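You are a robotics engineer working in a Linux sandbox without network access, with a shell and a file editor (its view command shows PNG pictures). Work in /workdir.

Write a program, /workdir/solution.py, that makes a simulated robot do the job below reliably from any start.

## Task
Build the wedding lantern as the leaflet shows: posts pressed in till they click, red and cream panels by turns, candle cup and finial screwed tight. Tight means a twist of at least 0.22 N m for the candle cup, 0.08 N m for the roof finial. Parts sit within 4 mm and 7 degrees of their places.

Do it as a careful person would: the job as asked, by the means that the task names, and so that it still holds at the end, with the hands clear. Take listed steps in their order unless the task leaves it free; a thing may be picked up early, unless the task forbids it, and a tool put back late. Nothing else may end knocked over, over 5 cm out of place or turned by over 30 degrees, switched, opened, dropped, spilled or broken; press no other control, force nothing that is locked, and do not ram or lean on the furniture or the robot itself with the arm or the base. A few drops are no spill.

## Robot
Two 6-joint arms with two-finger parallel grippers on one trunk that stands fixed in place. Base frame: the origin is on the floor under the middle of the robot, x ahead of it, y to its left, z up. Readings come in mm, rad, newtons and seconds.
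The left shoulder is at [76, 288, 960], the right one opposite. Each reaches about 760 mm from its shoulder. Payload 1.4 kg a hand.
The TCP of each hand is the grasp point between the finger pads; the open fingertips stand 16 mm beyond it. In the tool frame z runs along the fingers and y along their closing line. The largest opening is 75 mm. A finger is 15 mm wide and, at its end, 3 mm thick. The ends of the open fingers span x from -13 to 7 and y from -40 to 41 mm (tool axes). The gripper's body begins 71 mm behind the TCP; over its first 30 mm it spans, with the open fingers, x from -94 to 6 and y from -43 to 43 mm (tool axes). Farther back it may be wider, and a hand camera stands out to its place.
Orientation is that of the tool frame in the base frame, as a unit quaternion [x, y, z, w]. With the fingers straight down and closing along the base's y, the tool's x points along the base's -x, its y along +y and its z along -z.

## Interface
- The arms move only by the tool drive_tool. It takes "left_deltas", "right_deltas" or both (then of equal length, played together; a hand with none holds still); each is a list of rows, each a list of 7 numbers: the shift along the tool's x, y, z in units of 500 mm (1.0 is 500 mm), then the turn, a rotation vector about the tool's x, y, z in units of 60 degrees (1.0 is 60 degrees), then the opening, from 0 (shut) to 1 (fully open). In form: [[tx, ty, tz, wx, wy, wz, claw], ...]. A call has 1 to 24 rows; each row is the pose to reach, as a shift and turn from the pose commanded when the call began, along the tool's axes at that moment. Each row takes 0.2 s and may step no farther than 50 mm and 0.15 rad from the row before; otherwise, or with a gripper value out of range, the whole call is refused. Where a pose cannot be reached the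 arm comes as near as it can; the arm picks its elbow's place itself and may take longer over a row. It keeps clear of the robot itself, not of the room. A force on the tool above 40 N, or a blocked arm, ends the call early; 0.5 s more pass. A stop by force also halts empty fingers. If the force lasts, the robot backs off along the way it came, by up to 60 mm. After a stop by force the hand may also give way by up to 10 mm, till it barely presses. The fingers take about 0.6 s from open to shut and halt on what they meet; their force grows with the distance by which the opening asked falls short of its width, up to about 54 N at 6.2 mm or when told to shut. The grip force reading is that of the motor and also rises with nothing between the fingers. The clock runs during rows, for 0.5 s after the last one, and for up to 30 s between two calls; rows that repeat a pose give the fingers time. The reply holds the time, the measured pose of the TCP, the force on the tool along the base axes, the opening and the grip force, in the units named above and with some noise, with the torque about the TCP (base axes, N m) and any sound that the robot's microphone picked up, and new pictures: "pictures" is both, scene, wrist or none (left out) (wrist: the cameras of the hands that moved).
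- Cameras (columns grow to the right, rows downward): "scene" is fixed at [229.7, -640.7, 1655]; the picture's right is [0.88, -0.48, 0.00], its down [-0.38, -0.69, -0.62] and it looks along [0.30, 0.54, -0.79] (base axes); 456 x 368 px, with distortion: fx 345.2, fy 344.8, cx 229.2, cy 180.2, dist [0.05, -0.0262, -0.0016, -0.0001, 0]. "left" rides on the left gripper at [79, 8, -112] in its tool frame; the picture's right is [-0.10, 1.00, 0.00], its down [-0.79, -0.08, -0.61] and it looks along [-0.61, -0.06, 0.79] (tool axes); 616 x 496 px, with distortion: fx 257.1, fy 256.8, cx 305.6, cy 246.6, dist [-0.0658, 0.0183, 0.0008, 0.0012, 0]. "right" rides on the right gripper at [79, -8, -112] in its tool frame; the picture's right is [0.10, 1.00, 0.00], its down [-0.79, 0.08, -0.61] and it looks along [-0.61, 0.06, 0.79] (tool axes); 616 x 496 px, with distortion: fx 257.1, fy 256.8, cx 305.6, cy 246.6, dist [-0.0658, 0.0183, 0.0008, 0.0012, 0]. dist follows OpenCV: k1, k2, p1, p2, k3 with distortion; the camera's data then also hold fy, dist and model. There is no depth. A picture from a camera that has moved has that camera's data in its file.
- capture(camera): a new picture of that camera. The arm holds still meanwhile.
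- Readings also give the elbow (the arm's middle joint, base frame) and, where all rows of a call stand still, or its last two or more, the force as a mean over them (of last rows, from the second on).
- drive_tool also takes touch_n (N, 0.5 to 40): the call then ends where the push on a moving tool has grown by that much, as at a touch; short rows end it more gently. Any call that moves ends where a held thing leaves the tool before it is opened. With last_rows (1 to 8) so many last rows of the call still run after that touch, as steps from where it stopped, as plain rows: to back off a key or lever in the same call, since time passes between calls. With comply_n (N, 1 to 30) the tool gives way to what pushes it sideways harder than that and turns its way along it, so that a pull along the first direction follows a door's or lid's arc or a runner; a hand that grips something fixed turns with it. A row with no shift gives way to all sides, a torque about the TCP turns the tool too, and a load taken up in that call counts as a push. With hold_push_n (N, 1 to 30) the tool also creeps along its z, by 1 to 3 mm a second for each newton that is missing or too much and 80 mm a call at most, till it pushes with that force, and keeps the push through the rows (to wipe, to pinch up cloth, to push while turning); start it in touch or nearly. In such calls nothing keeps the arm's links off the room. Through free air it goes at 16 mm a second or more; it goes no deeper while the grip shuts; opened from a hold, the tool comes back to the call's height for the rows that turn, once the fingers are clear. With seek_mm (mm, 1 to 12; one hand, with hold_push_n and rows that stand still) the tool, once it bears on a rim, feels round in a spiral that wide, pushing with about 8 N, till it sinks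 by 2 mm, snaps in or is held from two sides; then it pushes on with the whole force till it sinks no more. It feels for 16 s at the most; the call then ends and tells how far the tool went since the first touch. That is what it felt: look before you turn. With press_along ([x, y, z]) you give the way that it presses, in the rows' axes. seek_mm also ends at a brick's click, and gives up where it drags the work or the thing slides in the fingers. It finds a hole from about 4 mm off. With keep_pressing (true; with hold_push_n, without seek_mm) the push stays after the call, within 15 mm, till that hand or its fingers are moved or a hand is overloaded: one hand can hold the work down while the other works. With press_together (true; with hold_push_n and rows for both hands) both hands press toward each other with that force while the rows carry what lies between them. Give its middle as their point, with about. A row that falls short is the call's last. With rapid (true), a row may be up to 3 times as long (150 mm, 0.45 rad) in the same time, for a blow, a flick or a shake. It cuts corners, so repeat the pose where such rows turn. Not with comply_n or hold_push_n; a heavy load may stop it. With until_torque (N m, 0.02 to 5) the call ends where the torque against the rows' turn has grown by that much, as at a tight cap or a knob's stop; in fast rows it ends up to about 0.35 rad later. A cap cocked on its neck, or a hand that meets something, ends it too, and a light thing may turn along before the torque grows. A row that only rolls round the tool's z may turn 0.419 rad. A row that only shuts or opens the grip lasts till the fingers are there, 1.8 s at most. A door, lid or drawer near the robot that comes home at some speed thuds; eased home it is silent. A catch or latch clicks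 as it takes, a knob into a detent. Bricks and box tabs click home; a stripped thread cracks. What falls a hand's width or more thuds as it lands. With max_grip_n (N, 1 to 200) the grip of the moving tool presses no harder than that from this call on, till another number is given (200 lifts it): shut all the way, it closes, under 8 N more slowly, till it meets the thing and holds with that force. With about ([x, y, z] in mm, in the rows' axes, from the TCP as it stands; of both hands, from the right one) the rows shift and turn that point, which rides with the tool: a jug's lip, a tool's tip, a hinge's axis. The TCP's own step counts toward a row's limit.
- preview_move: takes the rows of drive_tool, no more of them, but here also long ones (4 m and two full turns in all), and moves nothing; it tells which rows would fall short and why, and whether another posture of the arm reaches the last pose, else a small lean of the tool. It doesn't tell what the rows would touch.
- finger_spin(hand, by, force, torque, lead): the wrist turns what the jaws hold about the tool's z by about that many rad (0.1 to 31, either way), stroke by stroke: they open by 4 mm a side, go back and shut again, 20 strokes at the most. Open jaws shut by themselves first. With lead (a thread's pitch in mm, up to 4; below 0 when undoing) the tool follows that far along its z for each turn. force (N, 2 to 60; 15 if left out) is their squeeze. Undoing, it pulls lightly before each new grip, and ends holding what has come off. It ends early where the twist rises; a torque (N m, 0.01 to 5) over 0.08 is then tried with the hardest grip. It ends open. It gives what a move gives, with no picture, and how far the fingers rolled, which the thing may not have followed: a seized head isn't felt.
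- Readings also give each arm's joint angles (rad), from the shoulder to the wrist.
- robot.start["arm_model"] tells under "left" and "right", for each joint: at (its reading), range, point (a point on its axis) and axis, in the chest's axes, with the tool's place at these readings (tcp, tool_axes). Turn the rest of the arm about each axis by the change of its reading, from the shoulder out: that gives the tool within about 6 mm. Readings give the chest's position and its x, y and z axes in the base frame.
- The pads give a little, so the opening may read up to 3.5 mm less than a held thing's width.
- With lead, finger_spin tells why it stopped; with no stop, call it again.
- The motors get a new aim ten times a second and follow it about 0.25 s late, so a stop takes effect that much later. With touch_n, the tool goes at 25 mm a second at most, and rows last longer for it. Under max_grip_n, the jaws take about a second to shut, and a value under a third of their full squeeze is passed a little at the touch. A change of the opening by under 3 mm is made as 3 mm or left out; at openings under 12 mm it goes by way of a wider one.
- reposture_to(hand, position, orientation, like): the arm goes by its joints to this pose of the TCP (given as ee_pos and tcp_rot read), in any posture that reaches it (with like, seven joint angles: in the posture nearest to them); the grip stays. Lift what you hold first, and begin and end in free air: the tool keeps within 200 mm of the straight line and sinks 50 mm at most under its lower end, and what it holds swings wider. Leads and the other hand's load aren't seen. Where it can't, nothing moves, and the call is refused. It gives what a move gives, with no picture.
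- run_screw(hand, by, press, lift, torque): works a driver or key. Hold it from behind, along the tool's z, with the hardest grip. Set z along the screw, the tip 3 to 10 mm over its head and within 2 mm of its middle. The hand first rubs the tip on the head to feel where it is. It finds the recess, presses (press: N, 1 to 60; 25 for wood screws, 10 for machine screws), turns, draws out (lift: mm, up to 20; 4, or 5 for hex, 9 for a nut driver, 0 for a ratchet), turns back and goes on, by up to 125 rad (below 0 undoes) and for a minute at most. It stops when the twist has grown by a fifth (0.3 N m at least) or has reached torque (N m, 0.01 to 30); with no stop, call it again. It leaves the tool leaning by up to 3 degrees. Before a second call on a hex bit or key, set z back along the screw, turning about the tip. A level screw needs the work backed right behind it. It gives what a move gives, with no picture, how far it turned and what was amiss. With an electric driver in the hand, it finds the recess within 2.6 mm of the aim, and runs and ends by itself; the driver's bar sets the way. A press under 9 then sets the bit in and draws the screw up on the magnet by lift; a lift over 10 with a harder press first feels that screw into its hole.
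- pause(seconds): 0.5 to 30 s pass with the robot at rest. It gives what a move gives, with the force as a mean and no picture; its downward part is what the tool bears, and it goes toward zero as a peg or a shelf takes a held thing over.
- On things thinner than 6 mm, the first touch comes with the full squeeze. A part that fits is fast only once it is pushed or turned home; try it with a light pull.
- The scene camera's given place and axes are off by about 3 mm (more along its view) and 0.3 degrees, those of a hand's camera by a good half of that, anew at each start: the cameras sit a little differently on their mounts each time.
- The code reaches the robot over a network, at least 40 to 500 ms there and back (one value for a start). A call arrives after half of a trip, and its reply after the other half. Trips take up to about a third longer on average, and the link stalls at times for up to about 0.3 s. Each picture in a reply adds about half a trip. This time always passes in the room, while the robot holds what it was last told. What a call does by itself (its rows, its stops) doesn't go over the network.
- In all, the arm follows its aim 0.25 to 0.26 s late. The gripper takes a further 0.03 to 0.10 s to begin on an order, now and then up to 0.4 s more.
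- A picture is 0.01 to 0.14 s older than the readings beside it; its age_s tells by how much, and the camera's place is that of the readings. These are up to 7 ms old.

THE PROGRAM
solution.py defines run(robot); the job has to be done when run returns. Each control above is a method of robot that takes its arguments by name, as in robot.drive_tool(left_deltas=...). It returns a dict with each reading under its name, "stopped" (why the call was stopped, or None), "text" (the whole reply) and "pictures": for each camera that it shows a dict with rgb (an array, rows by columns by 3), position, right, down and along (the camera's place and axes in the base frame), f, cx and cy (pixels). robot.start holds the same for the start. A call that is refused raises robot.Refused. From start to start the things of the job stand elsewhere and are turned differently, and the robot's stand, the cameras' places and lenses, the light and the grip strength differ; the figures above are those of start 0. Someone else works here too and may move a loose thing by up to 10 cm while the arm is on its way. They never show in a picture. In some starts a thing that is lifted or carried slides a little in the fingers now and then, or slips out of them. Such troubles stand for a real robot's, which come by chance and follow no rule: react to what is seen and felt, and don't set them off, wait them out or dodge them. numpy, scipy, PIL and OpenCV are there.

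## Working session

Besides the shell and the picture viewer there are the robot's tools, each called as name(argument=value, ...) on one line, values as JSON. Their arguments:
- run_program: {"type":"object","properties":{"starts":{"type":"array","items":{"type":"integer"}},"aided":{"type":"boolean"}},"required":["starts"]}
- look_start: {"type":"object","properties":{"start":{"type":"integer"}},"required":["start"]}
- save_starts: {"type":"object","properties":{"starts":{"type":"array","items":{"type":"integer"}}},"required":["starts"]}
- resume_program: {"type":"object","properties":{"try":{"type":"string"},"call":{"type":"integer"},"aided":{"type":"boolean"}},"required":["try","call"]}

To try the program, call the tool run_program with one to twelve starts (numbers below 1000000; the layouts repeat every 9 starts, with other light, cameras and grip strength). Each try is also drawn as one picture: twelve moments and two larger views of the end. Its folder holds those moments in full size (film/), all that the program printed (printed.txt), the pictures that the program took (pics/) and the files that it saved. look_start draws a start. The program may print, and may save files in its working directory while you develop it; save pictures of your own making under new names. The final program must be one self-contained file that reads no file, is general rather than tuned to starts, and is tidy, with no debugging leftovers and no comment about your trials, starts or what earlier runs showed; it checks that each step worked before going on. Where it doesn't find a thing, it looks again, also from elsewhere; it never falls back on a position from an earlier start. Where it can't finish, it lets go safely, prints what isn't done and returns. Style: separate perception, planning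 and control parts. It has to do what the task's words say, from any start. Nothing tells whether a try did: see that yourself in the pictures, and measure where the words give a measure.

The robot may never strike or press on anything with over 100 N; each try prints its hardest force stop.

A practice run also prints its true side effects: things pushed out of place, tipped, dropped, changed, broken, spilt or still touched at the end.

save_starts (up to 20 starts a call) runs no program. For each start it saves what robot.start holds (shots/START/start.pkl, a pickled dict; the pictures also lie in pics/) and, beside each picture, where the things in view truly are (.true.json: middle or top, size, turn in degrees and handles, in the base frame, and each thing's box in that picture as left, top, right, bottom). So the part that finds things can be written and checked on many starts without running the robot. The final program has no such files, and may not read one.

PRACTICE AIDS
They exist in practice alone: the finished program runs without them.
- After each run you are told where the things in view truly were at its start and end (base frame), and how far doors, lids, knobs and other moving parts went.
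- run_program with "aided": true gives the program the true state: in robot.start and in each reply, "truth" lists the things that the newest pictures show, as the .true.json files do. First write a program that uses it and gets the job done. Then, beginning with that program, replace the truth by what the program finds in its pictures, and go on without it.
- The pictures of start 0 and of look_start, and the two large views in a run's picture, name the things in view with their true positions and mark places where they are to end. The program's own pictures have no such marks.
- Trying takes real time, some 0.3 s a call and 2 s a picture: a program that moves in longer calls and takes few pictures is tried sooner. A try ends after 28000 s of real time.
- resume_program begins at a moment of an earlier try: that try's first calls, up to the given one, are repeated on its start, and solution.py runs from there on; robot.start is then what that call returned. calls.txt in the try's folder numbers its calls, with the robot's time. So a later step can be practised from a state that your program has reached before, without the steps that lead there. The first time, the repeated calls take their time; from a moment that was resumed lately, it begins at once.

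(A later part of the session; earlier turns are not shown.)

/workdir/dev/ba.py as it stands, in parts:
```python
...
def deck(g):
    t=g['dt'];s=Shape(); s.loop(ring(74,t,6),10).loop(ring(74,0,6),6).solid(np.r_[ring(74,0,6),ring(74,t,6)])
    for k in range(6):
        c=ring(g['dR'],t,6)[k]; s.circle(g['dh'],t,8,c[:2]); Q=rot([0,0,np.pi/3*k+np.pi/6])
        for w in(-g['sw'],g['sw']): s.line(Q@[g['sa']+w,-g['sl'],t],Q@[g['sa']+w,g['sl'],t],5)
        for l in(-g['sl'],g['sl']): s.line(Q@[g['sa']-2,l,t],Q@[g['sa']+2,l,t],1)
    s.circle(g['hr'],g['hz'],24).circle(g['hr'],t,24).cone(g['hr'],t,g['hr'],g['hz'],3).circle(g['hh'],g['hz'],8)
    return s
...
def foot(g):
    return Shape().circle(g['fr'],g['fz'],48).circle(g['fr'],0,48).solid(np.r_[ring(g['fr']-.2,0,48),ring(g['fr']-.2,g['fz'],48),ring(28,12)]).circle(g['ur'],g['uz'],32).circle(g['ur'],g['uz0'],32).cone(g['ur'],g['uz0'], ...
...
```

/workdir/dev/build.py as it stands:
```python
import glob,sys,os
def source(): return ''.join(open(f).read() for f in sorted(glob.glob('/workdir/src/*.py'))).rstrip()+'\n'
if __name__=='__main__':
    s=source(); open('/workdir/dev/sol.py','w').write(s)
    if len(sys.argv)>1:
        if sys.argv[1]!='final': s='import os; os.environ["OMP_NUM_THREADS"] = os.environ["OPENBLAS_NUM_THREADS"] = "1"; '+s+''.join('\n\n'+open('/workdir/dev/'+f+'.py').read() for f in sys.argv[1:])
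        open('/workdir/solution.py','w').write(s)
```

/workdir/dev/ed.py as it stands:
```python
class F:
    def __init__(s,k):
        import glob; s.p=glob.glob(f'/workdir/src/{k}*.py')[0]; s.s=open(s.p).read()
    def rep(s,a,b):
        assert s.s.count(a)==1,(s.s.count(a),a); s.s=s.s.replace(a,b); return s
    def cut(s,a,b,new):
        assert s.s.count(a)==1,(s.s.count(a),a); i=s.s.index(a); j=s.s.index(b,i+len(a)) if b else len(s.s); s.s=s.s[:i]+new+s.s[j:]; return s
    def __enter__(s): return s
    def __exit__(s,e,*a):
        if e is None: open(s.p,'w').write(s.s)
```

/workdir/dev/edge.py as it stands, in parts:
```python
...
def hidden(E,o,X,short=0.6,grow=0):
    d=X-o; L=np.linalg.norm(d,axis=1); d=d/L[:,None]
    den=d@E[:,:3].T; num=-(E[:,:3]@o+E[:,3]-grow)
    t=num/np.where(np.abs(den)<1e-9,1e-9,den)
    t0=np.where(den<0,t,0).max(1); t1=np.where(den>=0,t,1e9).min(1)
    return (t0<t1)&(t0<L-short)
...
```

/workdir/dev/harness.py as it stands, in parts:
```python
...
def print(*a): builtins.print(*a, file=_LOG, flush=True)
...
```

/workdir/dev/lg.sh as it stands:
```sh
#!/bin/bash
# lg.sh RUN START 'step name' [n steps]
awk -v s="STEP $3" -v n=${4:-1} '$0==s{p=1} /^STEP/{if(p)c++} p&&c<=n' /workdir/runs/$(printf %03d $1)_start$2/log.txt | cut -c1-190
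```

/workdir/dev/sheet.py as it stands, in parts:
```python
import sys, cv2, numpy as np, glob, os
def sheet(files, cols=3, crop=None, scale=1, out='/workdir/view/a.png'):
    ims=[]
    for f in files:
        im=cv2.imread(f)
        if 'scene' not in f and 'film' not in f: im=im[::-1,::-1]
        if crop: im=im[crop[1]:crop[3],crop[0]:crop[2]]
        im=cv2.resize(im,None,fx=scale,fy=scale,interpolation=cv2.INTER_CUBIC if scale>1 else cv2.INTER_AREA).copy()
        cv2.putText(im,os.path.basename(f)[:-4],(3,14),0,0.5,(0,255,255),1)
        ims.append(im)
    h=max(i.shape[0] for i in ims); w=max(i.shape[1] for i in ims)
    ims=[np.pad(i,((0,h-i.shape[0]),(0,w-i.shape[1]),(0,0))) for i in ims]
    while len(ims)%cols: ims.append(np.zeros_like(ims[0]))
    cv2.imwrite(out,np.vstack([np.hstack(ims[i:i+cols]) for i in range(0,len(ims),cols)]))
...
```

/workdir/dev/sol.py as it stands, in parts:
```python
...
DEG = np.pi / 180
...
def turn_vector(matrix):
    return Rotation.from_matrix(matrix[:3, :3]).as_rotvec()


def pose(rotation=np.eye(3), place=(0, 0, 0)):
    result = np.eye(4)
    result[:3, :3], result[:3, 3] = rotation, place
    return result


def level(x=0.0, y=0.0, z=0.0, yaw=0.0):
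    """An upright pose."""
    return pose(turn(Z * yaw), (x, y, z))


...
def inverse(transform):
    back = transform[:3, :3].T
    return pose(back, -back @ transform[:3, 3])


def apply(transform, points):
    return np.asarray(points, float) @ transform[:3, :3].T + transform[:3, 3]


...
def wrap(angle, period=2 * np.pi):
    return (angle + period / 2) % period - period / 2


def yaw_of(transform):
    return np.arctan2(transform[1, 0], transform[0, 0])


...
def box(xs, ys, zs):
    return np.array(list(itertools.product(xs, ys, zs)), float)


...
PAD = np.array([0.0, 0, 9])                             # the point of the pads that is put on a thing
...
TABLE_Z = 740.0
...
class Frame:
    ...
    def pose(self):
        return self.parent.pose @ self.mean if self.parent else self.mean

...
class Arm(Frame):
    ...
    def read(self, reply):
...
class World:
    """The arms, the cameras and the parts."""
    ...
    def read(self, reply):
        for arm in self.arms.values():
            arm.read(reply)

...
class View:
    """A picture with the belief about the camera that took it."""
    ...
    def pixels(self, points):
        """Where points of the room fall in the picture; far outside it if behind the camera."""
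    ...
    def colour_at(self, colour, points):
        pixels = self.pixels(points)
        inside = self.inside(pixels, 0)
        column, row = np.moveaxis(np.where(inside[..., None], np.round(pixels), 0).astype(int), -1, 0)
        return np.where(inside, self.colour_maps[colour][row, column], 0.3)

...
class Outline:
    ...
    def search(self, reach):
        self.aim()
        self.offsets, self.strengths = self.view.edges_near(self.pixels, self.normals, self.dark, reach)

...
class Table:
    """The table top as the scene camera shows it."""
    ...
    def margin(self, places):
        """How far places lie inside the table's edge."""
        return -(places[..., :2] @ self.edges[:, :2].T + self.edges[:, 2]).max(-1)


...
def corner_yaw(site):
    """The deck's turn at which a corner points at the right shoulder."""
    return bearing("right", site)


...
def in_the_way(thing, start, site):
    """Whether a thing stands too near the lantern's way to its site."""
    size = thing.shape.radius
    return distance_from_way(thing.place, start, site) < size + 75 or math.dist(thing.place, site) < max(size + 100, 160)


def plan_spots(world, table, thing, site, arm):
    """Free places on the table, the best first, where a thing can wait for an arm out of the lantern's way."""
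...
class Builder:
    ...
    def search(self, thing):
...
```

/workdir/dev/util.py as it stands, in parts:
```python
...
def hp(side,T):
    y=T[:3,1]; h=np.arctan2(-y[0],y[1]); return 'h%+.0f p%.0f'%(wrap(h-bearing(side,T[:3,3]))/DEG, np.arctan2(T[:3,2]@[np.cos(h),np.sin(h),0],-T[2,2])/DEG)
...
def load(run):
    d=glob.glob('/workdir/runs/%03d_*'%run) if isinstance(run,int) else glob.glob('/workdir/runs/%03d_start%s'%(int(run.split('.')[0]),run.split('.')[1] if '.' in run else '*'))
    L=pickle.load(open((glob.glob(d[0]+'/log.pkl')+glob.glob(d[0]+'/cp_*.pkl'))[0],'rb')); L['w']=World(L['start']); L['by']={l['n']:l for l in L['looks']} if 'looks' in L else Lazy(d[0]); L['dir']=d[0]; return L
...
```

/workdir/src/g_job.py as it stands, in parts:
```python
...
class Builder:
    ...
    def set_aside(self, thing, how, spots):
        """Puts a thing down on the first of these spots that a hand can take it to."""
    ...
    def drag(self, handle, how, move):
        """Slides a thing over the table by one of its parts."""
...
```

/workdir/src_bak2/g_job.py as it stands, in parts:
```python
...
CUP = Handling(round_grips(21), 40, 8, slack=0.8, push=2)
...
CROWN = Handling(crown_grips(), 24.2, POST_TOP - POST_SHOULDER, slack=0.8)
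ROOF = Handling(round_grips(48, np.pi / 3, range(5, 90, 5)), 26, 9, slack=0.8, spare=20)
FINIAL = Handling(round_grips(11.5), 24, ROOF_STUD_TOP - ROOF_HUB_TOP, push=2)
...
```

```bash
cd /workdir; ls shots | tr '\n' ' '; ls runs | tr '\n' ' '; cat dev/t30.py; cat dev/mock.py
```

```text
0 1 10 11 12 13 14 15 16 17 2 3 4 5 6 7 8 9 002_start0 003_start0 004_start0 005_start0 006_start0 007_start0 008_start0 009_start0 010_start0 011_start0 012_start0 013_start0 014_start0 015_start0 016_start0 017_start0 018_start0 019_start0 020_start0 021_start0 022_start0 023_start1 023_start2 024_start1 024_start2 024_start3 024_start4 024_start5 024_start6 024_start7 024_start8 024_start9 025_start10 025_start11 025_start12 025_start13 025_start14 025_start15 025_start16 025_start17 025_start18 026_start13 026_start14 026_start18 026_start19 026_start20 026_start21 026_start22 026_start23 026_start24 026_start25 026_start26 026_start27 027_start28 027_start29 027_start30 027_start31 027_start32 027_start33 027_start34 027_start35 027_start36 027_start37 027_start38 027_start39 028_start40 028_start41 028_start42 028_start43 028_start44 028_start45 028_start46 028_start47 028_start48 028_start49 028_start50 028_start55 from mock import *
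import mock; mock.restore=restore
patch(False)
for cp in sys.argv[2:]:
    b=make(0,sys.argv[1]+'/cp_s'+cp); w=b.world; s=plan_site(w,b.table)
    print(cp,'foot',w.foot.place[:2],'reach %.0f'%w.arms['right'].reach(w.foot.place),'site',s[:2],'reach %.0f left %.0f margin %.0f gap %.0f'%(w.arms['right'].reach(s),w.arms['left'].reach(s),b.table.margin(s),gaps(s[None],[w.rack])[0]),'yaw off %.1f'%(wrap(corner_yaw(w.deck.place)-yaw_of(w.deck.pose),np.pi/3)/DEG),'rack',rel(w.rack.pose))
print({k:a.mean[:6]/DEG for k,a in w.arms.items()}); P=b.table.places; print(P[ConvexHull(P[:,:2]).vertices,:2].astype(int).tolist())
"""planning-only dry run: the belief is the truth"""
import os; os.environ['OMP_NUM_THREADS']=os.environ['OPENBLAS_NUM_THREADS']='1'
from util import *
import sys,traceback,builtins
class Refused(Exception): pass
class Mock:
    Refused=Refused
    def __init__(s,start):
        s.start=start; s.t=0; s.n=0; s.pics=0; s.tool={k:pose(Rotation.from_quat(start[k+'_tcp_rot']).as_matrix(),start[k+'_ee_pos']) for k in SIDES}; s.width={k:75. for k in SIDES}; s.least=9; s.minel=9
    def note(s,k,q): s.minel=min(s.minel,q[2]/DEG)
    def reply(s,text='',mom=0):
        s.n+=1; r=dict(stopped=None,text=text+'snap',time_s=s.t,pictures={})
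        for k in SIDES:
            q=joint_angles(k,s.tool[k]); r.update({k+'_ee_pos':s.tool[k][:3,3],k+'_tcp_rot':Rotation.from_matrix(s.tool[k][:3,:3]).as_quat(),k+'_width':s.width[k],k+'_joint angles':np.insert(q,2,0),k+'_moment':[0,0,mom],k+'_wrist_force':[0,0,0]})
        return r
    def reposture_to(s,**a): s.t+=1; return s.reply()
    def drive_tool(s,pictures=None,**a):
        mom=0; w=s.b.world
        for k in SIDES:
            rows=a.get(k+'_deltas')
            if not rows: continue
            T0=s.tool[k]; s.t+=.2*len(rows)+.8
            for row in rows:
                T=T0@pose(turn(np.array(row[3:6])*60*DEG),np.array(row[:3])*500); m=joint_margin(joint_angles(k,T)); s.least=min(s.least,m)
                if m<-.03: return s.reply('out of reach')
                s.note(k,joint_angles(k,T)); arm=w.arms[k]; pad=apply(arm.bodies(joint_angles(k,T))[0][1],PAD)
                hows={w.deck:DECK,w.cup:CUP,w.candle:CANDLE,w.crown:CROWN,w.roof:ROOF,w.finial:FINIAL,**{p:POST for p in w.posts},**{p:PANEL for p in w.panels}}
                near=min(hows,key=lambda t:abs(np.linalg.norm(apply(inverse(t.pose),pad)-Z*hows[t].height)-52*(t is w.crown))) if row[6]==0 else None
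                if near and s.width[k]<=hows[near].width and hows[near].torque and isinstance(near.parent,Thing):
                    seat=HUB_TOP if near is w.cup else ROOF_HUB_TOP; near.mean=near.mean.copy()
                    near.mean[2,3]+=turn_vector(T@inverse(s.tool[k]))[2]/2/np.pi*1.25
                    if near.mean[2,3]<=seat: near.mean[2,3]=seat; mom=1.5
                new=hows[near].width-1 if near else row[6]*75
                if abs(new-s.width[k])>3: s.t+=.7
                s.width[k]=new; s.tool[k]=T
        return s.reply(mom=mom)
class V:
    def __init__(s,h): s.world=h.world; s.name=h.side; s.camera=h.world.cameras[h.side]
def view(h,*a): h.drive([h.aim]); h.robot.pics+=1; return V(h)
def patch(verbose):
    sol.Hand.view=view; sol.rel=rel
    sol.observe=lambda v,first=(),skipped=():{t:True for t in v.world.known()}
    sol.track=lambda v,ts:{t:True for t in ts}
    sol.follow_slip=lambda *a:True; sol.follow_lean=lambda *a:0.
    sol.detect=lambda *a,**k:True
    sol.print=(lambda *a:print(*a)) if verbose else (lambda *a:None if str(a[0]).startswith(' ') and 'stroke' not in a[0] else print('    !',*a))
    def off(self,hand,thing,base,seat):
        o=inverse(base.pose@seat)@thing.pose
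        if thing.name in('candle cup','finial'): o[2,3]=5
        return o
    sol.Builder.offset_in_contact=off
    if os.path.exists('mock_more.py'): exec(open('mock_more.py').read(),globals())
def make(i,cp=None):
    if cp:
        c=pickle.load(open('/workdir/runs/%s.pkl'%cp,'rb')); r=Mock(c['start']); b=r.b=Builder(r); restore(b.world,c['snap'])
        for k,h in b.hands.items(): r.tool[k]=h.aim=h.arm.reading; h.opening=c['hands'][k][2]; r.width[k]=h.arm.width
        return b
    rg=np.random.default_rng(i); s,tr=shot(i%18); r=Mock(s); b=r.b=Builder(r); w=b.world; L=layout(i%18)
    sh=rg.normal(size=2)*4
    for t,u in zip(w.loose,L.loose): t.put(None,shifted(u.pose,[*sh,0]),np.zeros(6))
    for t in w.things: t.found=True
    w.belief.frames[0].mean=pose(turn(np.array([0,-.7,0])*DEG+rg.normal(size=3)*.3*DEG),np.r_[14+sh[0],sh[1],-1]+rg.normal(size=3)*[3,3,2])
    for a in w.arms.values(): a.mean[:6]=np.clip(rg.normal(size=6),-2,2)*np.array([1.2,1,1,3,2,2.5])*DEG; a.mean[7:10]=np.array([.4,0,.8])*DEG
    return b
def play(b,first=None,trace=False):
    steps=b.steps(); names=[n for n,_ in steps]; t0=time.process_time(); out=[]
    for n,a in steps[names.index(first) if first else 0:]:
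        t=b.robot.t
        if trace:
            try: a()
            except Stuck: traceback.print_exc(); return
        elif not b.attempt(n,a): print('  FAILED',n); break
        out.append("%.0f/%.0f"%(b.robot.t-t,b.robot.minel)); b.robot.minel=99
    else: b.let_go()
    print('  t %.0f calls %d pics %d cpu %.0f least %.2f'%(b.robot.t,b.robot.n,b.robot.pics,time.process_time()-t0,b.robot.least),' '.join(out),flush=True)
if __name__=='__main__':
    patch(False)
    for i in map(int,sys.argv[1:]): print(i); play(make(i))
```

```bash
cd /workdir/dev; python3 build.py >/dev/null; cat util.py | head -40; cat > t31.py <<'EOF'
from mock import *
import glob
tiles=[]
for d in sorted(glob.glob('/workdir/runs/028_*')):
    s=pickle.load(open(d+'/cp_s0.pkl','rb'))['start']; w=World(s); v=View(w,'scene',s['pictures']['scene'])
    xs, ys = np.arange(250, 1000, 5), np.arange(-700, 700, 5); places = box(xs, ys, [TABLE_Z])
    bare=(v.colour_at('table',places)>.5).reshape(len(xs),len(ys)).astype(np.uint8); bare=cv2.morphologyEx(bare, cv2.MORPH_OPEN, np.ones((3, 3)))
    px=v.pixels(places).reshape(len(xs),len(ys),2).astype(np.float32); im=cv2.remap(v.rgb,px,None,cv2.INTER_LINEAR).astype(np.uint8)
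    im[bare>0]=(0,200,0); t=Table(v); m=t.margin(places).reshape(bare.shape); im[np.abs(m)<3]=(255,0,255)
    im=cv2.resize(im[::-1,::-1],None,fx=1.6,fy=1.6); cv2.putText(im,d[-2:],(5,20),0,.7,(255,255,0),2); tiles.append(im)
cv2.imwrite('/workdir/view/a.png',np.vstack([np.hstack(tiles[i:i+3]) for i in range(0,12,3)])[...,::-1])
EOF
OMP_NUM_THREADS=1 python3 t31.py
```

```text
from sol import *
import sol,pickle,json,time
np.set_printoptions(precision=2, suppress=True, linewidth=200)
def shot(i):
    s=pickle.load(open(f'/workdir/shots/{i}/start.pkl','rb')); tr={}
    for c in('scene','left','right'):
        for t in json.load(open(f'/workdir/shots/{i}/pics/000_{c}.true.json'))['things']: tr[(t['name'],tuple(t['centre']))]=t
    return s,list(tr.values())
NAMES={'lantern deck':'deck','lantern roof':'roof','lantern crown':'crown','candle cup':'cup','battery candle':'candle'}
def truth_poses(tr):
    o={NAMES[t['name']]:level(*t['centre'][:2],740,t['yaw']*DEG) for t in tr if t['name'] in NAMES}
    P=[t for t in tr if t['name']=='wedding panel']
    if len(P)==3: o['rack']=level(*np.mean([t['centre'][:2] for t in P],0),740,P[0]['yaw']*DEG)@level(81,27)
    return o
def overlay(v,things=None,scale=2,crop=None,gamma=.8):
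    im=(255*(np.clip(v.rgb[...,::-1],0,255)/255.)**gamma).astype(np.uint8); im=cv2.resize(im,None,fx=scale,fy=scale,interpolation=cv2.INTER_CUBIC); al=[]
    for t in things or v.world.known():
        o=Outline(v,t)
        if not len(o): continue
        o.search(2); ok=((np.abs(o.misses())<.8)&(o.strengths>3.5)).any(1); al.append(o.pixels)
        for p,k in zip(o.pixels,ok): cv2.circle(im,tuple(np.round(((p+.5)*scale-.5)*16).astype(int).tolist()),14,(0,255,0) if k else (255,0,255),-1,cv2.LINE_AA,4)
    if crop is not None and al:
        al=np.vstack(al); a=np.maximum((al.min(0)-crop)*scale,0).astype(int); b=((al.max(0)+crop)*scale).astype(int); im=im[a[1]:b[1],a[0]:b[0]]
    return im if v.name=='scene' else im[::-1,::-1].copy()
def grid(ims,cols=3,out='a'):
    h=max(i.shape[0] for i in ims); w=max(i.shape[1] for i in ims)
    ims=[np.pad(i,((0,h-i.shape[0]),(0,w-i.shape[1]),(0,0))) for i in ims]
    while len(ims)%cols: ims.append(np.zeros_like(ims[0]))
    cv2.imwrite(f'/workdir/view/{out}.png',np.vstack([np.hstack(ims[i:i+cols]) for i in range(0,len(ims),cols)]))
FOOT=[(599,-68),(618,-72),(567,-82),(572,-97),(569,-97),(606,-150),(603,-55),(585,-45),(583,10)]
FIN=[(506,-158),(492,-100),(423,-119),(506,-190),(440,-129),(483,-169),(550,-177),(438,-85),(560,-101)]
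def layout(i):
    s,tr=shot(i); w=World(s); tp=truth_poses(tr); tp['foot']=level(*FOOT[i%9],740); tp['finial']=level(*FIN[i%9],740)
    for n,T in tp.items(): getattr(w,n).put(None,T,np.zeros(6))
    for t in w.things: t.found=True
    for a in w.arms.values(): a.mean[:6]=np.array([0,-1.5,.5,3.4,0,0])*DEG; a.mean[18]=13
    return w
def hp(side,T):
    y=T[:3,1]; h=np.arctan2(-y[0],y[1]); return 'h%+.0f p%.0f'%(wrap(h-bearing(side,T[:3,3]))/DEG, np.arctan2(T[:3,2]@[np.cos(h),np.sin(h),0],-T[2,2])/DEG)
import glob
```

View /workdir/view/a.png

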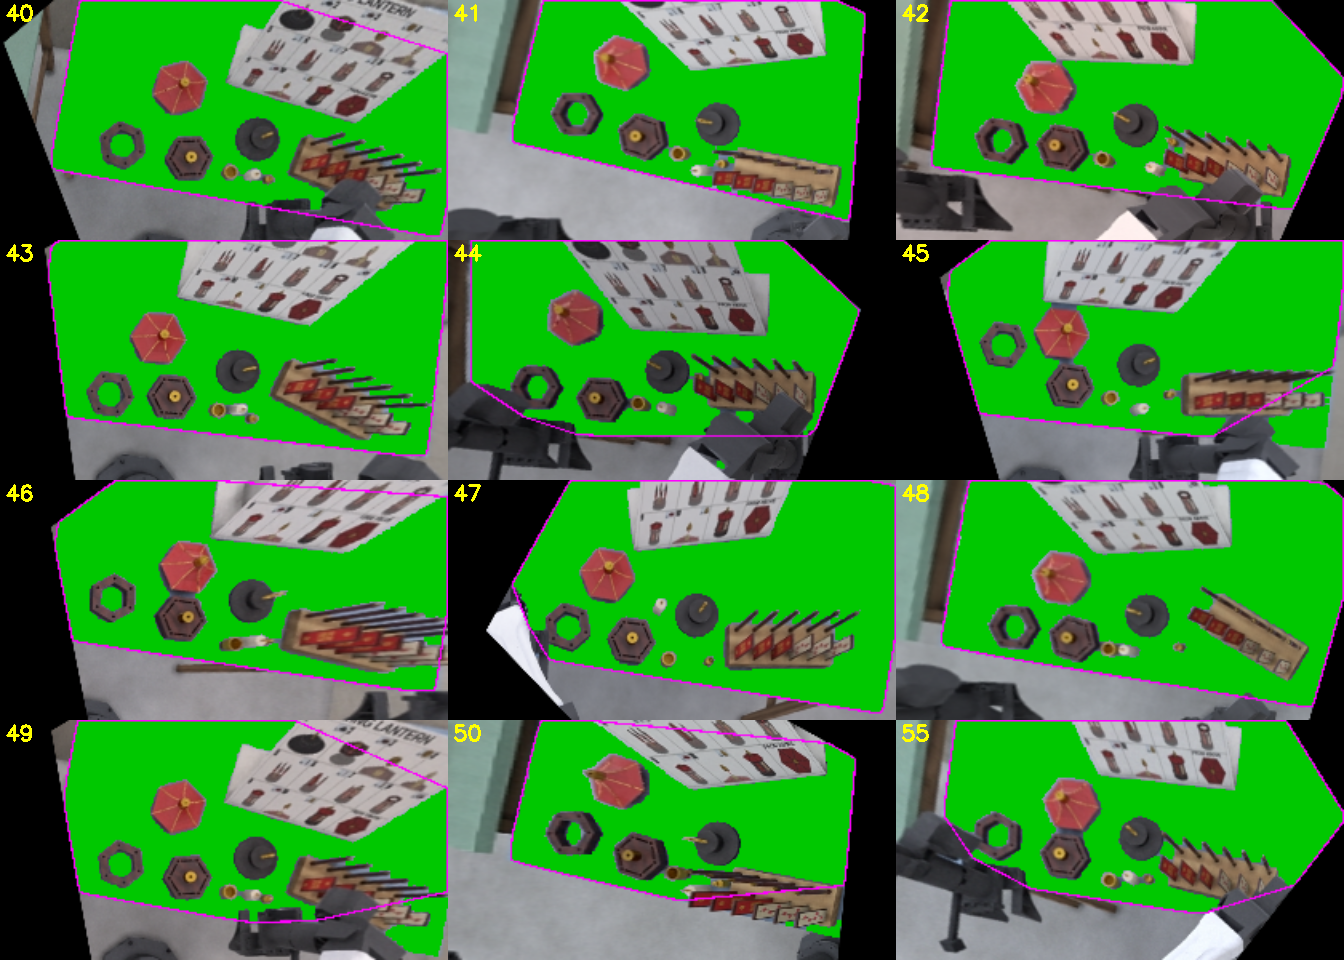

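```bash
cd /workdir; cp -r src src_bak8; cd dev; python3 - <<'EOF'
from ed import F
with F('d') as f:
    f.rep('''    """The table top as the scene camera shows it."""''','''    """The table top as the scene camera shows it; its near edge runs on straight where it is hidden."""''')
    f.rep('''        self.edges = ConvexHull(places[(labels == 1 + stats[1:, cv2.CC_STAT_AREA].argmax()).ravel(), :2]).equations
''','''        top = places[(labels == 1 + stats[1:, cv2.CC_STAT_AREA].argmax()).ravel(), :2]
        edges = ConvexHull(top).equations
        is_near = edges[:, 0] < -0.8
        shown = (top @ edges[:, :2].T + edges[:, 2] > -6).sum(0) * is_near
        self.edges = edges[~is_near | (shown == shown.max())]
''')
EOF
python3 build.py >/dev/null; OMP_NUM_THREADS=1 python3 t31.py; ./lg.sh 028 50 'bringing' 60 | cut -c1-200
```

```text
./lg.sh: line 3: printf: 028: invalid octal number
awk: fatal: cannot open file `/workdir/runs/002_start50/log.txt' for reading: No such file or directory
```

View /workdir/view/a.png

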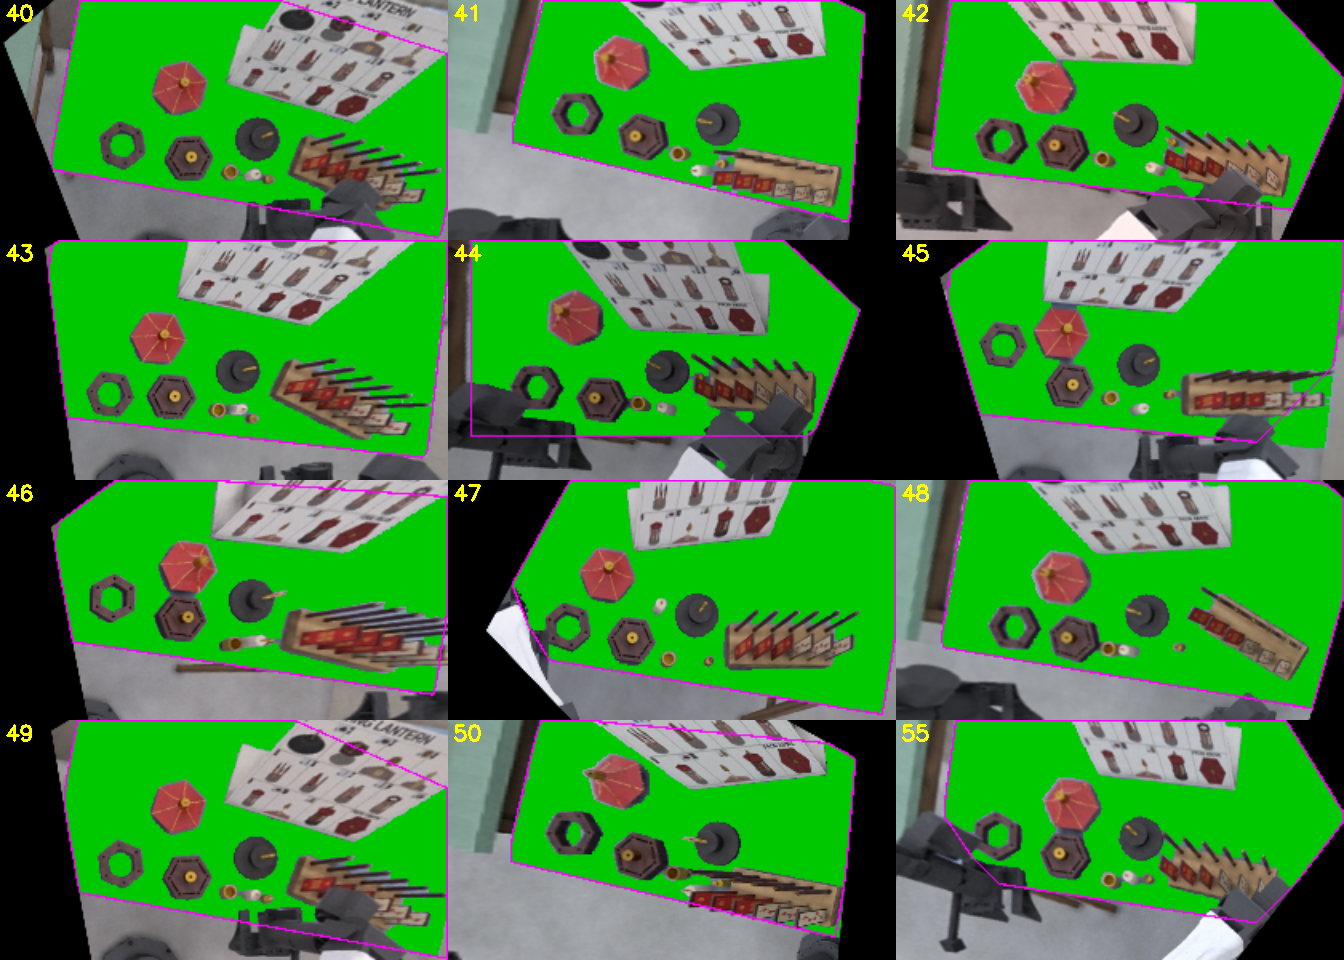

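```bash
cd /workdir/dev; ./lg.sh 28 50 'bringing' 60 | cut -c1-220; cat t25.py; OMP_NUM_THREADS=1 python3 t30.py 028_start50 0 3 4
```

```text
from util import *
import sys
L=load(sys.argv[1]); name=sys.argv[2]
for k,(c,a,r) in enumerate(L['calls'],1):
    if int(sys.argv[3])<=k<=int(sys.argv[4]):
        side='left' if 'left_deltas' in a else 'right'
        print(k,side[0],len(a.get(side+'_deltas',[])),'t',r['time_s'],r[side+'_ee_pos'],r[side+'_width'],[(t['centre'],t['yaw'],t['tilt']) for t in r.get('truth') or [] if name in t['name']][:2],r['stopped'] or '')
0 foot [ 604.33 -175.98] reach 559 site [ 490. -120.] reach 469 left 595 margin 77 gap 123 yaw off 23.9 rack [442.4 -393.8 740.0 | -0.1 -0.0 -101.2]
3 foot [ 598.7  -163.42] reach 557 site [ 490. -120.] reach 469 left 593 margin 77 gap 117 yaw off 14.3 rack [443.2 -388.2 740.0 | -0.0 0.1 -101.3]
4 foot [ 516.55 -126.82] reach 492 site [ 490. -120.] reach 471 left 595 margin 77 gap 117 yaw off 12.9 rack [441.0 -387.8 739.8 | -0.0 0.1 -101.3]
{'left': array([ 0.79, -1.19, -0.29, -0.24,  0.34, -2.12]), 'right': array([ 0.37,  0.17, -0.34,  0.09,  2.72,  1.38])}
[[345, -490], [345, -495], [365, -500], [515, -525], [625, -535], [805, -550], [865, -550], [870, -545], [880, -530], [905, -480], [910, -435], [920, -330], [955, 40], [970, 200], [970, 390], [965, 395], [950, 400], [830, 430], [705, 460], [640, 475], [570, 475], [565, 455], [545, 370]]
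```

```bash
cd /workdir/dev; cat lg.sh; awk '/STEP bringing/,/STEP post 1/' ../runs/028_start50/log.txt | cut -c1-220 | head -70
```

```text
#!/bin/bash
# lg.sh RUN START 'step name' [n steps]
awk -v s="STEP $3" -v n=${4:-1} '$0==s{p=1} /^STEP/{if(p)c++} p&&c<=n' /workdir/runs/$(printf %03d $1)_start$2/log.txt | cut -c1-190
STEP bringing the lantern within reach
  look #338 right finial True n48 a0.94 d[-1.7  0.7 -0.2] seen 7 missed [] 0.3s
  look #340 right finial True n48 a0.82 d[-0.2  0.2  0.3] seen 7 missed [] 0.2s
   width 24.0 #342
  look #345 right seen 1 missed ['roof'] 0.2s
     held True [6.2 -0.1 19.2 | -13.3 -150.9 3.3] 24.0
  look #350 right finial True n48 a0.89 d[0.5 0.5 1.3] seen 3 missed [] 0.2s
  look #353 right candle cup True n68 a0.90 d[ 0.2 -2.8 -1.5] seen 3 missed [] 0.2s
  look #355 right candle cup True n72 a0.89 d[-0.1 -0.5 -0.2] seen 3 missed [] 0.2s
   width 39.0 #357
  look #362 right foot None n20 a0.10 d[2.1 1.4 0.5] deck True n197 a0.97 d[1.9 1.7 0.5] candle cup True n72 a0.86 d[1.9 1.9 0.5] candle True n38 a0.71 d[1.8 2.1 0.5] seen 4 missed [] 0.2s
  look #364 right candle cup True n62 a0.95 d[-0.8 -1.2 -0.3] seen 6 missed [] 0.2s
  look #366 right candle cup True n65 a0.88 d[ 0.1 -0.9  0. ] seen 6 missed [] 0.2s
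   width 39.0 #368
  look #373 right foot None n24 a0.42 d[3.6 2.9 0.3] deck True n186 a0.91 d[3.4 3.  0.3] candle cup True n62 a0.91 d[3.4 3.  0.3] candle True n39 a0.67 d[3.4 3.2 0.3] seen 6 missed [] 0.2s
  look #375 right candle cup True n62 a0.93 d[-0.1 -0.  -0.4] seen 7 missed [] 0.2s
  look #377 right candle cup True n66 a0.87 d[-0.1  0.2  0.5] seen 7 missed [] 0.2s
   width 39.0 #379
  look #384 right foot None n26 a0.31 d[-4.1 -1.6  0.2] deck True n197 a0.96 d[-4.4 -1.5  0.2] candle cup True n65 a0.90 d[-4.4 -1.5  0.2] candle True n38 a0.68 d[-4.4 -1.3  0.2] seen 6 missed [] 0.2s
== checkpoint s4 call 384 t 178.3 570.3
   cpu 8.5 01:26:14
STEP checking that the candle cup is tight
   stroke right 110 15
  look #386 right candle cup True n63 a0.95 d[-0.5 -0.4 -0.4] seen 6 missed [] 0.2s
  look #388 right candle cup True n65 a0.89 d[ 0.2 -0.6  0.1] seen 6 missed [] 0.2s
   width 39.0 #391
      twist 0.30 [-0.09, 0.38, 0.28] [8.5 2.3 2.1]
      twist 0.31 [0.05, 0.14, 0.31] [-2.  -1.3  2.3]
      twist 0.18 [-0.07, 0.16, 0.19] [7.9 2.8 0.2]
      twist 0.64 [0.02, 0.25, 0.75] [5.4 0.3 2.4]
  look #399 right deck True n191 a0.94 d[-0.3 -0.2  0.6] candle cup True n63 a0.91 d[-0.1 -0.   0.7] seen 6 missed [] 0.2s
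   height 0.08 [516.8 -128.3 769.4 | 0.2 0.2 -52.2]
== checkpoint s5 call 399 t 178.3 588.5
   cpu 1.2 01:26:44
STEP post 1
```

```bash
cd /workdir/dev; cat > t32.py <<'EOF'
# hauls: hand yaw, cup yaw, deck yaw and positions
from util import *
import sys,re
for d in sorted(glob.glob('/workdir/runs/02[78]_*')):
    L=pickle.load(open(d+'/log.pkl','rb')); txt=open(d+'/log.txt').read()
    try: a,b=[int(re.search(r'checkpoint s%d call (\d+)'%k,txt)[1]) for k in(3,4)]
    except: continue
    last={}; out=[]; hold=None; pend=None
    for k,(c,ar,r) in enumerate(L['calls'][:b],1):
        side='left' if 'left_deltas' in ar else 'right'
        for t in r.get('truth') or []: last[t['name']]=t
        if k<=a: continue
        T=pose(Rotation.from_quat(r[side+'_tcp_rot']).as_matrix(),r[side+'_ee_pos']); wd=r[side+'_width']
        if pend and r.get('truth'):
            s,T0,T1,l0=pend; pend=None; dk=np.array(last['lantern deck']['centre'][:2])-l0['lantern deck']['centre'][:2]
            out.append('%s hand %.0f/%+.0f deck %.0f/%+.0f cup %+.0f'%(s[0],math.dist(apply(T0,PAD),apply(T1,PAD)),turn_vector(T1@inverse(T0))[2]/DEG,np.linalg.norm(dk),wrap(last['lantern deck']['yaw']-l0['lantern deck']['yaw'],60),wrap((last['candle cup']['yaw'] or 0)-(l0['candle cup']['yaw'] or 0),360)))
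        if 37<wd<39.9 and hold is None and ar.get(side+'_deltas') and ar[side+'_deltas'][-1][6]==0: hold=side,T,dict(last)
        elif hold and hold[0]==side and wd>45: pend=side,hold[1],T,hold[2]; hold=None
    print(d[-2:],' | '.join(out))
EOF
OMP_NUM_THREADS=1 python3 t32.py
```

```text
28 r hand 124/+1 deck 119/-6 cup -6
29 r hand 117/+1 deck 118/-1 cup +0
30 r hand 75/+4 deck 75/+5 cup +5
31 r hand 108/+3 deck 107/+3 cup +4
32 r hand 123/+1 deck 119/-1 cup -1
33 r hand 131/+2 deck 130/+4 cup +4
34 r hand 119/+2 deck 114/-3 cup -3
35 l hand 135/-0 deck 129/+0 cup +0
36 r hand 112/+2 deck 107/-5 cup -4
38 r hand 107/-29 deck 103/+29 cup -31
39 r hand 75/+1 deck 73/+0 cup +0
40 r hand 110/+1 deck 108/-1 cup -1
41 r hand 123/+0 deck 116/-10 cup -10 | r hand 10/+10 deck 10/+7 cup +8
42 r hand 135/+0 deck 134/+1 cup +2
44 l hand 131/+2 deck 126/-1 cup -2
45 r hand 110/+4 deck 109/+5 cup +6
46 r hand 139/+2 deck 137/+2 cup +2
47 r hand 84/-25 deck 72/-24 cup -23 | r hand 16/-1 deck 12/-4 cup -3
48 r hand 80/+1 deck 75/+0 cup +1
49 r hand 105/+0 deck 101/-6 cup -6
50 r hand 92/+20 deck 85/+8 cup +8 | r hand 8/+11 deck 9/+1 cup +1 | r hand 10/+11 deck 17/-1 cup -1
55 r hand 126/+1 deck 123/+1 cup +0
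```

```bash
cd /workdir/dev; cat > t33.py <<'EOF'
from util import *
import sys
L=load(sys.argv[1])
for k,(c,a,r) in enumerate(L['calls'],1):
    if int(sys.argv[2])<=k<=int(sys.argv[3]):
        side='left' if 'left_deltas' in a else 'right'
        T=pose(Rotation.from_quat(r[side+'_tcp_rot']).as_matrix(),r[side+'_ee_pos'])
        print(k,side[0],len(a.get(side+'_deltas',[])),np.round(apply(T,PAD)),hp(side,T),r[side+'_width'],r[side+'_grasp_force'],r[side+'_wrist_force'],r[side+'_moment'][2],[(t['centre'],t['yaw']) for t in r.get('truth') or [] if any(n in t['name'] for n in sys.argv[4:])],r['stopped'] or '')
EOF
OMP_NUM_THREADS=1 python3 t33.py 28.50 355 399 cup deck | cut -c1-200
```

```text
355 r 1 [ 595. -147.  829.] h-4 p30 55.8 0.0 [-2.1, 0.3, -0.1] -0.02 [([596.0, -145.0, 786.0], -180.0), ([596.0, -145.0, 817.0], -143.0)] 
356 r 1 [ 595. -146.  824.] h-4 p30 55.8 0.0 [-6.2, -1.8, 0.7] -0.02 [([596.0, -145.0, 786.0], -180.0), ([596.0, -145.0, 817.0], -143.0)] 
357 r 1 [ 595. -146.  825.] h-4 p30 39.0 50.9 [-2.3, 0.4, -0.1] -0.02 [([596.0, -145.0, 786.0], -180.0), ([596.0, -145.0, 817.0], -143.0)] 
358 r 18 [ 510. -116.  826.] h+10 p31 38.1 45.2 [9.6, -1.7, -4.8] -0.09 [([516.0, -118.0, 786.0], -172.0), ([516.0, -118.0, 817.0], -135.0)] 
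359 r 2 [ 511. -118.  825.] h+10 p32 38.1 45.8 [5.4, -0.6, 1.2] 0.05 [([515.0, -118.0, 786.0], -172.0), ([516.0, -117.0, 817.0], -135.0)] 
360 r 1 [ 509. -117.  824.] h+10 p31 56.1 0.1 [1.0, 0.1, 1.5] 0.02 [([515.0, -118.0, 786.0], -172.0), ([516.0, -117.0, 817.0], -135.0)] 
361 r 4 [ 509. -117.  851.] h+10 p31 56.1 0.0 [-4.3, -1.2, 0.5] 0.01 [([515.0, -118.0, 786.0], -172.0), ([516.0, -117.0, 817.0], -135.0)] 
362 r 1 [ 509. -118.  851.] h+10 p31 56.1 0.1 [-0.8, -1.0, -0.5] -0.04 [([515.0, -118.0, 786.0], -172.0), ([516.0, -117.0, 817.0], -135.0)] 
363 r 5 [ 513. -114.  854.] h-2 p16 56.1 0.1 [-6.3, -3.2, -1.2] 0.05 [([515.0, -118.0, 786.0], -172.0), ([516.0, -117.0, 817.0], -135.0)] 
364 r 1 [ 513. -114.  854.] h-2 p16 56.1 0.1 [-4.1, -1.8, 0.2] 0.01 [([515.0, -118.0, 786.0], -172.0), ([516.0, -117.0, 817.0], -135.0)] 
365 r 4 [ 512. -117.  830.] h-2 p15 56.1 0.1 [-0.2, -0.3, 0.2] 0.0 [([515.0, -118.0, 786.0], -172.0), ([516.0, -117.0, 817.0], -135.0)] 
366 r 1 [ 512. -117.  830.] h-2 p15 56.1 0.1 [0.0, 0.0, 1.8] -0.03 [([515.0, -118.0, 786.0], -172.0), ([516.0, -117.0, 817.0], -135.0)] 
367 r 1 [ 513. -119.  826.] h-2 p15 56.1 0.1 [-5.9, -2.7, -0.8] -0.03 [([515.0, -118.0, 786.0], -172.0), ([516.0, -117.0, 817.0], -135.0)] 
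368 r 1 [ 513. -118.  825.] h-2 p15 39.0 50.8 [-3.9, -1.7, -0.6] 0.08 [([515.0, -118.0, 786.0], -172.0), ([516.0, -117.0, 817.0], -135.0)] 
369 r 4 [ 502. -126.  826.] h+9 p13 38.1 46.5 [-2.3, 0.0, -8.1] -0.1 [([508.0, -122.0, 786.0], -171.0), ([509.0, -122.0, 817.0], -134.0)] 
370 r 2 [ 503. -124.  826.] h+9 p14 38.1 46.0 [0.1, 1.1, 2.5] -0.11 [([507.0, -123.0, 786.0], -171.0), ([508.0, -122.0, 817.0], -134.0)] 
371 r 1 [ 506. -123.  826.] h+9 p15 56.1 0.0 [1.0, 0.3, -0.2] -0.02 [([507.0, -123.0, 786.0], -171.0), ([508.0, -122.0, 817.0], -134.0)] 
372 r 4 [ 505. -123.  855.] h+9 p15 56.1 0.1 [-5.5, -2.0, -1.4] 0.0 [([507.0, -123.0, 786.0], -171.0), ([508.0, -122.0, 817.0], -134.0)] 
373 r 1 [ 505. -123.  855.] h+9 p15 56.1 0.0 [-0.3, 0.2, 0.8] 0.02 [([507.0, -123.0, 786.0], -171.0), ([508.0, -122.0, 817.0], -134.0)] 
374 r 4 [ 506. -122.  854.] h-1 p15 56.1 0.0 [-3.6, -1.2, -0.3] 0.0 [([507.0, -123.0, 786.0], -171.0), ([508.0, -122.0, 817.0], -134.0)] 
375 r 1 [ 506. -123.  854.] h-1 p15 56.1 0.1 [-1.8, -0.4, 0.3] 0.04 [([507.0, -123.0, 786.0], -171.0), ([508.0, -122.0, 817.0], -134.0)] 
376 r 4 [ 507. -124.  829.] h-1 p16 56.1 0.1 [6.6, 2.9, -0.8] 0.0 [([507.0, -123.0, 786.0], -171.0), ([508.0, -122.0, 817.0], -134.0)] 
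377 r 1 [ 506. -124.  828.] h-1 p15 56.1 0.1 [3.6, 1.2, -0.6] 0.01 [([507.0, -123.0, 786.0], -171.0), ([508.0, -122.0, 817.0], -134.0)] 
378 r 1 [ 507. -122.  827.] h-1 p16 56.1 0.3 [1.0, -0.2, 1.7] 0.04 [([507.0, -123.0, 786.0], -171.0), ([508.0, -122.0, 817.0], -134.0)] 
379 r 1 [ 506. -122.  828.] h-1 p16 39.0 50.1 [-0.1, 0.0, 2.6] 0.01 [([507.0, -123.0, 786.0], -171.0), ([508.0, -122.0, 817.0], -134.0)] 
380 r 5 [ 518. -104.  831.] h+9 p19 38.1 46.8 [-6.2, -4.1, -9.4] -0.15 [([516.0, -109.0, 786.0], -172.0), ([517.0, -109.0, 817.0], -135.0)] 
381 r 2 [ 517. -108.  829.] h+9 p19 38.1 46.4 [9.9, 3.8, -0.7] -0.03 [([516.0, -109.0, 786.0], -172.0), ([517.0, -109.0, 817.0], -135.0)] 
382 r 1 [ 509. -113.  829.] h+9 p17 56.1 0.1 [1.1, -0.3, -0.2] 0.02 [([516.0, -109.0, 786.0], -172.0), ([517.0, -109.0, 817.0], -135.0)] 
383 r 4 [ 509. -113.  855.] h+9 p17 56.1 0.1 [-1.4, 0.1, -1.3] -0.04 [([516.0, -109.0, 786.0], -172.0), ([517.0, -109.0, 817.0], -135.0)] 
384 r 1 [ 509. -113.  856.] h+9 p17 56.1 0.0 [-0.1, -0.3, -1.5] 0.04 [([516.0, -109.0, 786.0], -172.0), ([517.0, -109.0, 817.0], -135.0)] 
385 r 3 [ 514. -108.  855.] h-0 p16 56.1 0.0 [-4.1, -1.8, -0.7] 0.06 [([516.0, -109.0, 786.0], -172.0), ([517.0, -109.0, 817.0], -135.0)] 
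386 r 1 [ 514. -108.  855.] h+0 p16 56.1 0.1 [-3.4, -2.2, -0.2] 0.02 [([516.0, -109.0, 786.0], -172.0), ([517.0, -109.0, 817.0], -135.0)] 
387 r 4 [ 513. -108.  829.] h-1 p15 56.1 0.0 [4.6, 1.9, -0.1] -0.01 [([516.0, -109.0, 786.0], -172.0), ([517.0, -109.0, 817.0], -135.0)] 
388 r 1 [ 513. -108.  829.] h-1 p15 56.1 0.0 [1.6, 0.4, 0.3] 0.0 [([516.0, -109.0, 786.0], -172.0), ([517.0, -109.0, 817.0], -135.0)] 
389 r 1 [ 513. -108.  826.] h-1 p15 56.1 0.1 [-0.6, 0.1, 1.4] 0.04 [([516.0, -109.0, 786.0], -172.0), ([517.0, -109.0, 817.0], -135.0)] 
390 r 8 [ 517. -109.  826.] h+54 p17 56.1 0.1 [-7.4, -2.2, -0.6] -0.04 [([516.0, -109.0, 786.0], -172.0), ([517.0, -109.0, 817.0], -135.0)] 
391 r 1 [ 517. -110.  825.] h+54 p17 39.0 50.8 [5.6, 1.6, 1.6] 0.05 [([516.0, -109.0, 786.0], -172.0), ([517.0, -109.0, 817.0], -135.0)] 
392 r 1 [ 517. -110.  826.] h+52 p17 39.0 51.0 [8.5, 2.3, 2.1] 0.28 [([516.0, -109.0, 786.0], -172.0), ([517.0, -109.0, 817.0], -135.0)] 
393 r 1 [ 517. -107.  825.] h+47 p18 38.7 49.7 [-2.0, -1.3, 2.3] 0.31 [([516.0, -109.0, 786.0], -172.0), ([517.0, -109.0, 817.0], -135.0)] 
394 r 1 [ 518. -106.  826.] h+40 p18 38.4 47.0 [7.9, 2.8, 0.2] 0.19 [([516.0, -109.0, 786.0], -172.0), ([517.0, -109.0, 817.0], -135.0)] 
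395 r 1 [ 518. -107.  825.] h+38 p17 38.1 46.8 [5.4, 0.3, 2.4] 0.75 [([516.0, -109.0, 786.0], -172.0), ([517.0, -109.0, 817.0], -135.0)] 
396 r 1 [ 516. -107.  825.] h+35 p17 56.1 0.1 [-1.0, -1.2, 0.4] 0.08 [([516.0, -109.0, 786.0], -172.0), ([517.0, -109.0, 817.0], -135.0)] 
397 r 6 [ 515. -108.  825.] h-1 p15 56.1 0.0 [-3.5, -1.8, -1.1] 0.05 [([516.0, -109.0, 786.0], -172.0), ([517.0, -109.0, 817.0], -135.0)] 
398 r 4 [ 515. -108.  851.] h-1 p15 56.1 0.0 [-1.3, -0.3, -0.6] 0.0 [([516.0, -109.0, 786.0], -172.0), ([517.0, -109.0, 817.0], -135.0)] 
399 r 1 [ 515. -108.  851.] h-1 p15 56.1 0.1 [-0.3, -0.5, -1.9] 0.0 [([516.0, -109.0, 786.0], -172.0), ([517.0, -109.0, 817.0], -135.0)] 
```

```bash
cd /workdir/dev; python3 - <<'EOF'
from ed import F
with F('g') as f:
    f.cut('''        for _ in range(3):
            if math.dist(site''','''    def drag(self''','''        for overturn in (1, 1.5, 1.5, 1.5):         # the cup turns a little between the pads
            lacking = wrap(corner_yaw(site) - yaw_of(world.deck.pose), np.pi / 3)
            if math.dist(site, world.foot.place) < 8 and abs(lacking) < 7 * DEG:
                break
            for thing, how in ((world.finial, FINIAL), (world.roof, ROOF), (world.crown, CROWN)):
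                if thing.is_held or in_the_way(thing, world.foot.place, site):
                    self.set_aside(thing, how, plan_spots(world, self.table, thing, site, world.arms["left"]))
            self.drag(world.cup, CUP, level(*site, lacking * overturn) @ level(*-world.foot.place))

''')
EOF
sed -n '/def draw_near/,/def put_roof/p' ../src/g_job.py | head -24; awk '/STEP bringing/,/xxxx/' ../runs/028_start43/log.txt | cut -c1-200 | head -24
```

```text
    def draw_near(self):
        """Slides the lantern by its cup to where the arms reach all of it."""
        world = self.world
        self.find(*world.loose)
        site = plan_site(world, self.table)
        for overturn in (1, 1.5, 1.5, 1.5):         # the cup turns a little between the pads
            lacking = wrap(corner_yaw(site) - yaw_of(world.deck.pose), np.pi / 3)
            if math.dist(site, world.foot.place) < 8 and abs(lacking) < 7 * DEG:
                break
            for thing, how in ((world.finial, FINIAL), (world.roof, ROOF), (world.crown, CROWN)):
                if thing.is_held or in_the_way(thing, world.foot.place, site):
                    self.set_aside(thing, how, plan_spots(world, self.table, thing, site, world.arms["left"]))
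            self.drag(world.cup, CUP, level(*site, lacking * overturn) @ level(*-world.foot.place))

    def drag(self, handle, how, move):
        """Slides a thing over the table by one of its parts."""
        side, grip = plan_transfer(self.world, handle, how, move @ handle.pose)
        if side is None:
            raise Stuck(f"no grip reaches the {handle.name}")
        hand, thing = self.hands[side], handle.root
        self.reach_for(hand, handle, grip, how)
        hand.set_opening(0, how.squeeze)
        in_hand = inverse(hand.arm.pose) @ thing.pose
        try:
STEP bringing the lantern within reach
  look #209 left finial True n48 a0.89 d[-2.4 -0.8  1.2] seen 11 missed ['red panel 1'] 0.3s
  look #211 left finial True n49 a0.93 d[0.7 1.  0.3] seen 8 missed ['post 1', 'post 2', 'red panel 1'] 0.4s
   width 23.8 #213
  look #216 left seen 2 missed [] 0.2s
     held True [3.0 0.0 17.8 | -55.1 -151.5 9.7] 23.8
bringing the lantern within reach: the place of the finial is out of reach
   width 23.8 #217
bringing the lantern within reach: there is no free spot for the finial
   width 23.8 #218
bringing the lantern within reach: there is no free spot for the finial
   width 23.8 #219
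bringing the lantern within reach: there is no free spot for the finial
   width 23.8 #220
bringing the lantern within reach: there is no free spot for the finial
   width 23.8 #221
bringing the lantern within reach: there is no free spot for the finial
   width 23.8 #222
bringing the lantern within reach: there is no free spot for the finial
   width 23.8 #223
bringing the lantern within reach: there is no free spot for the finial
   width 23.8 #224
bringing the lantern within reach: there is no free spot for the finial
   width 23.8 #225
```

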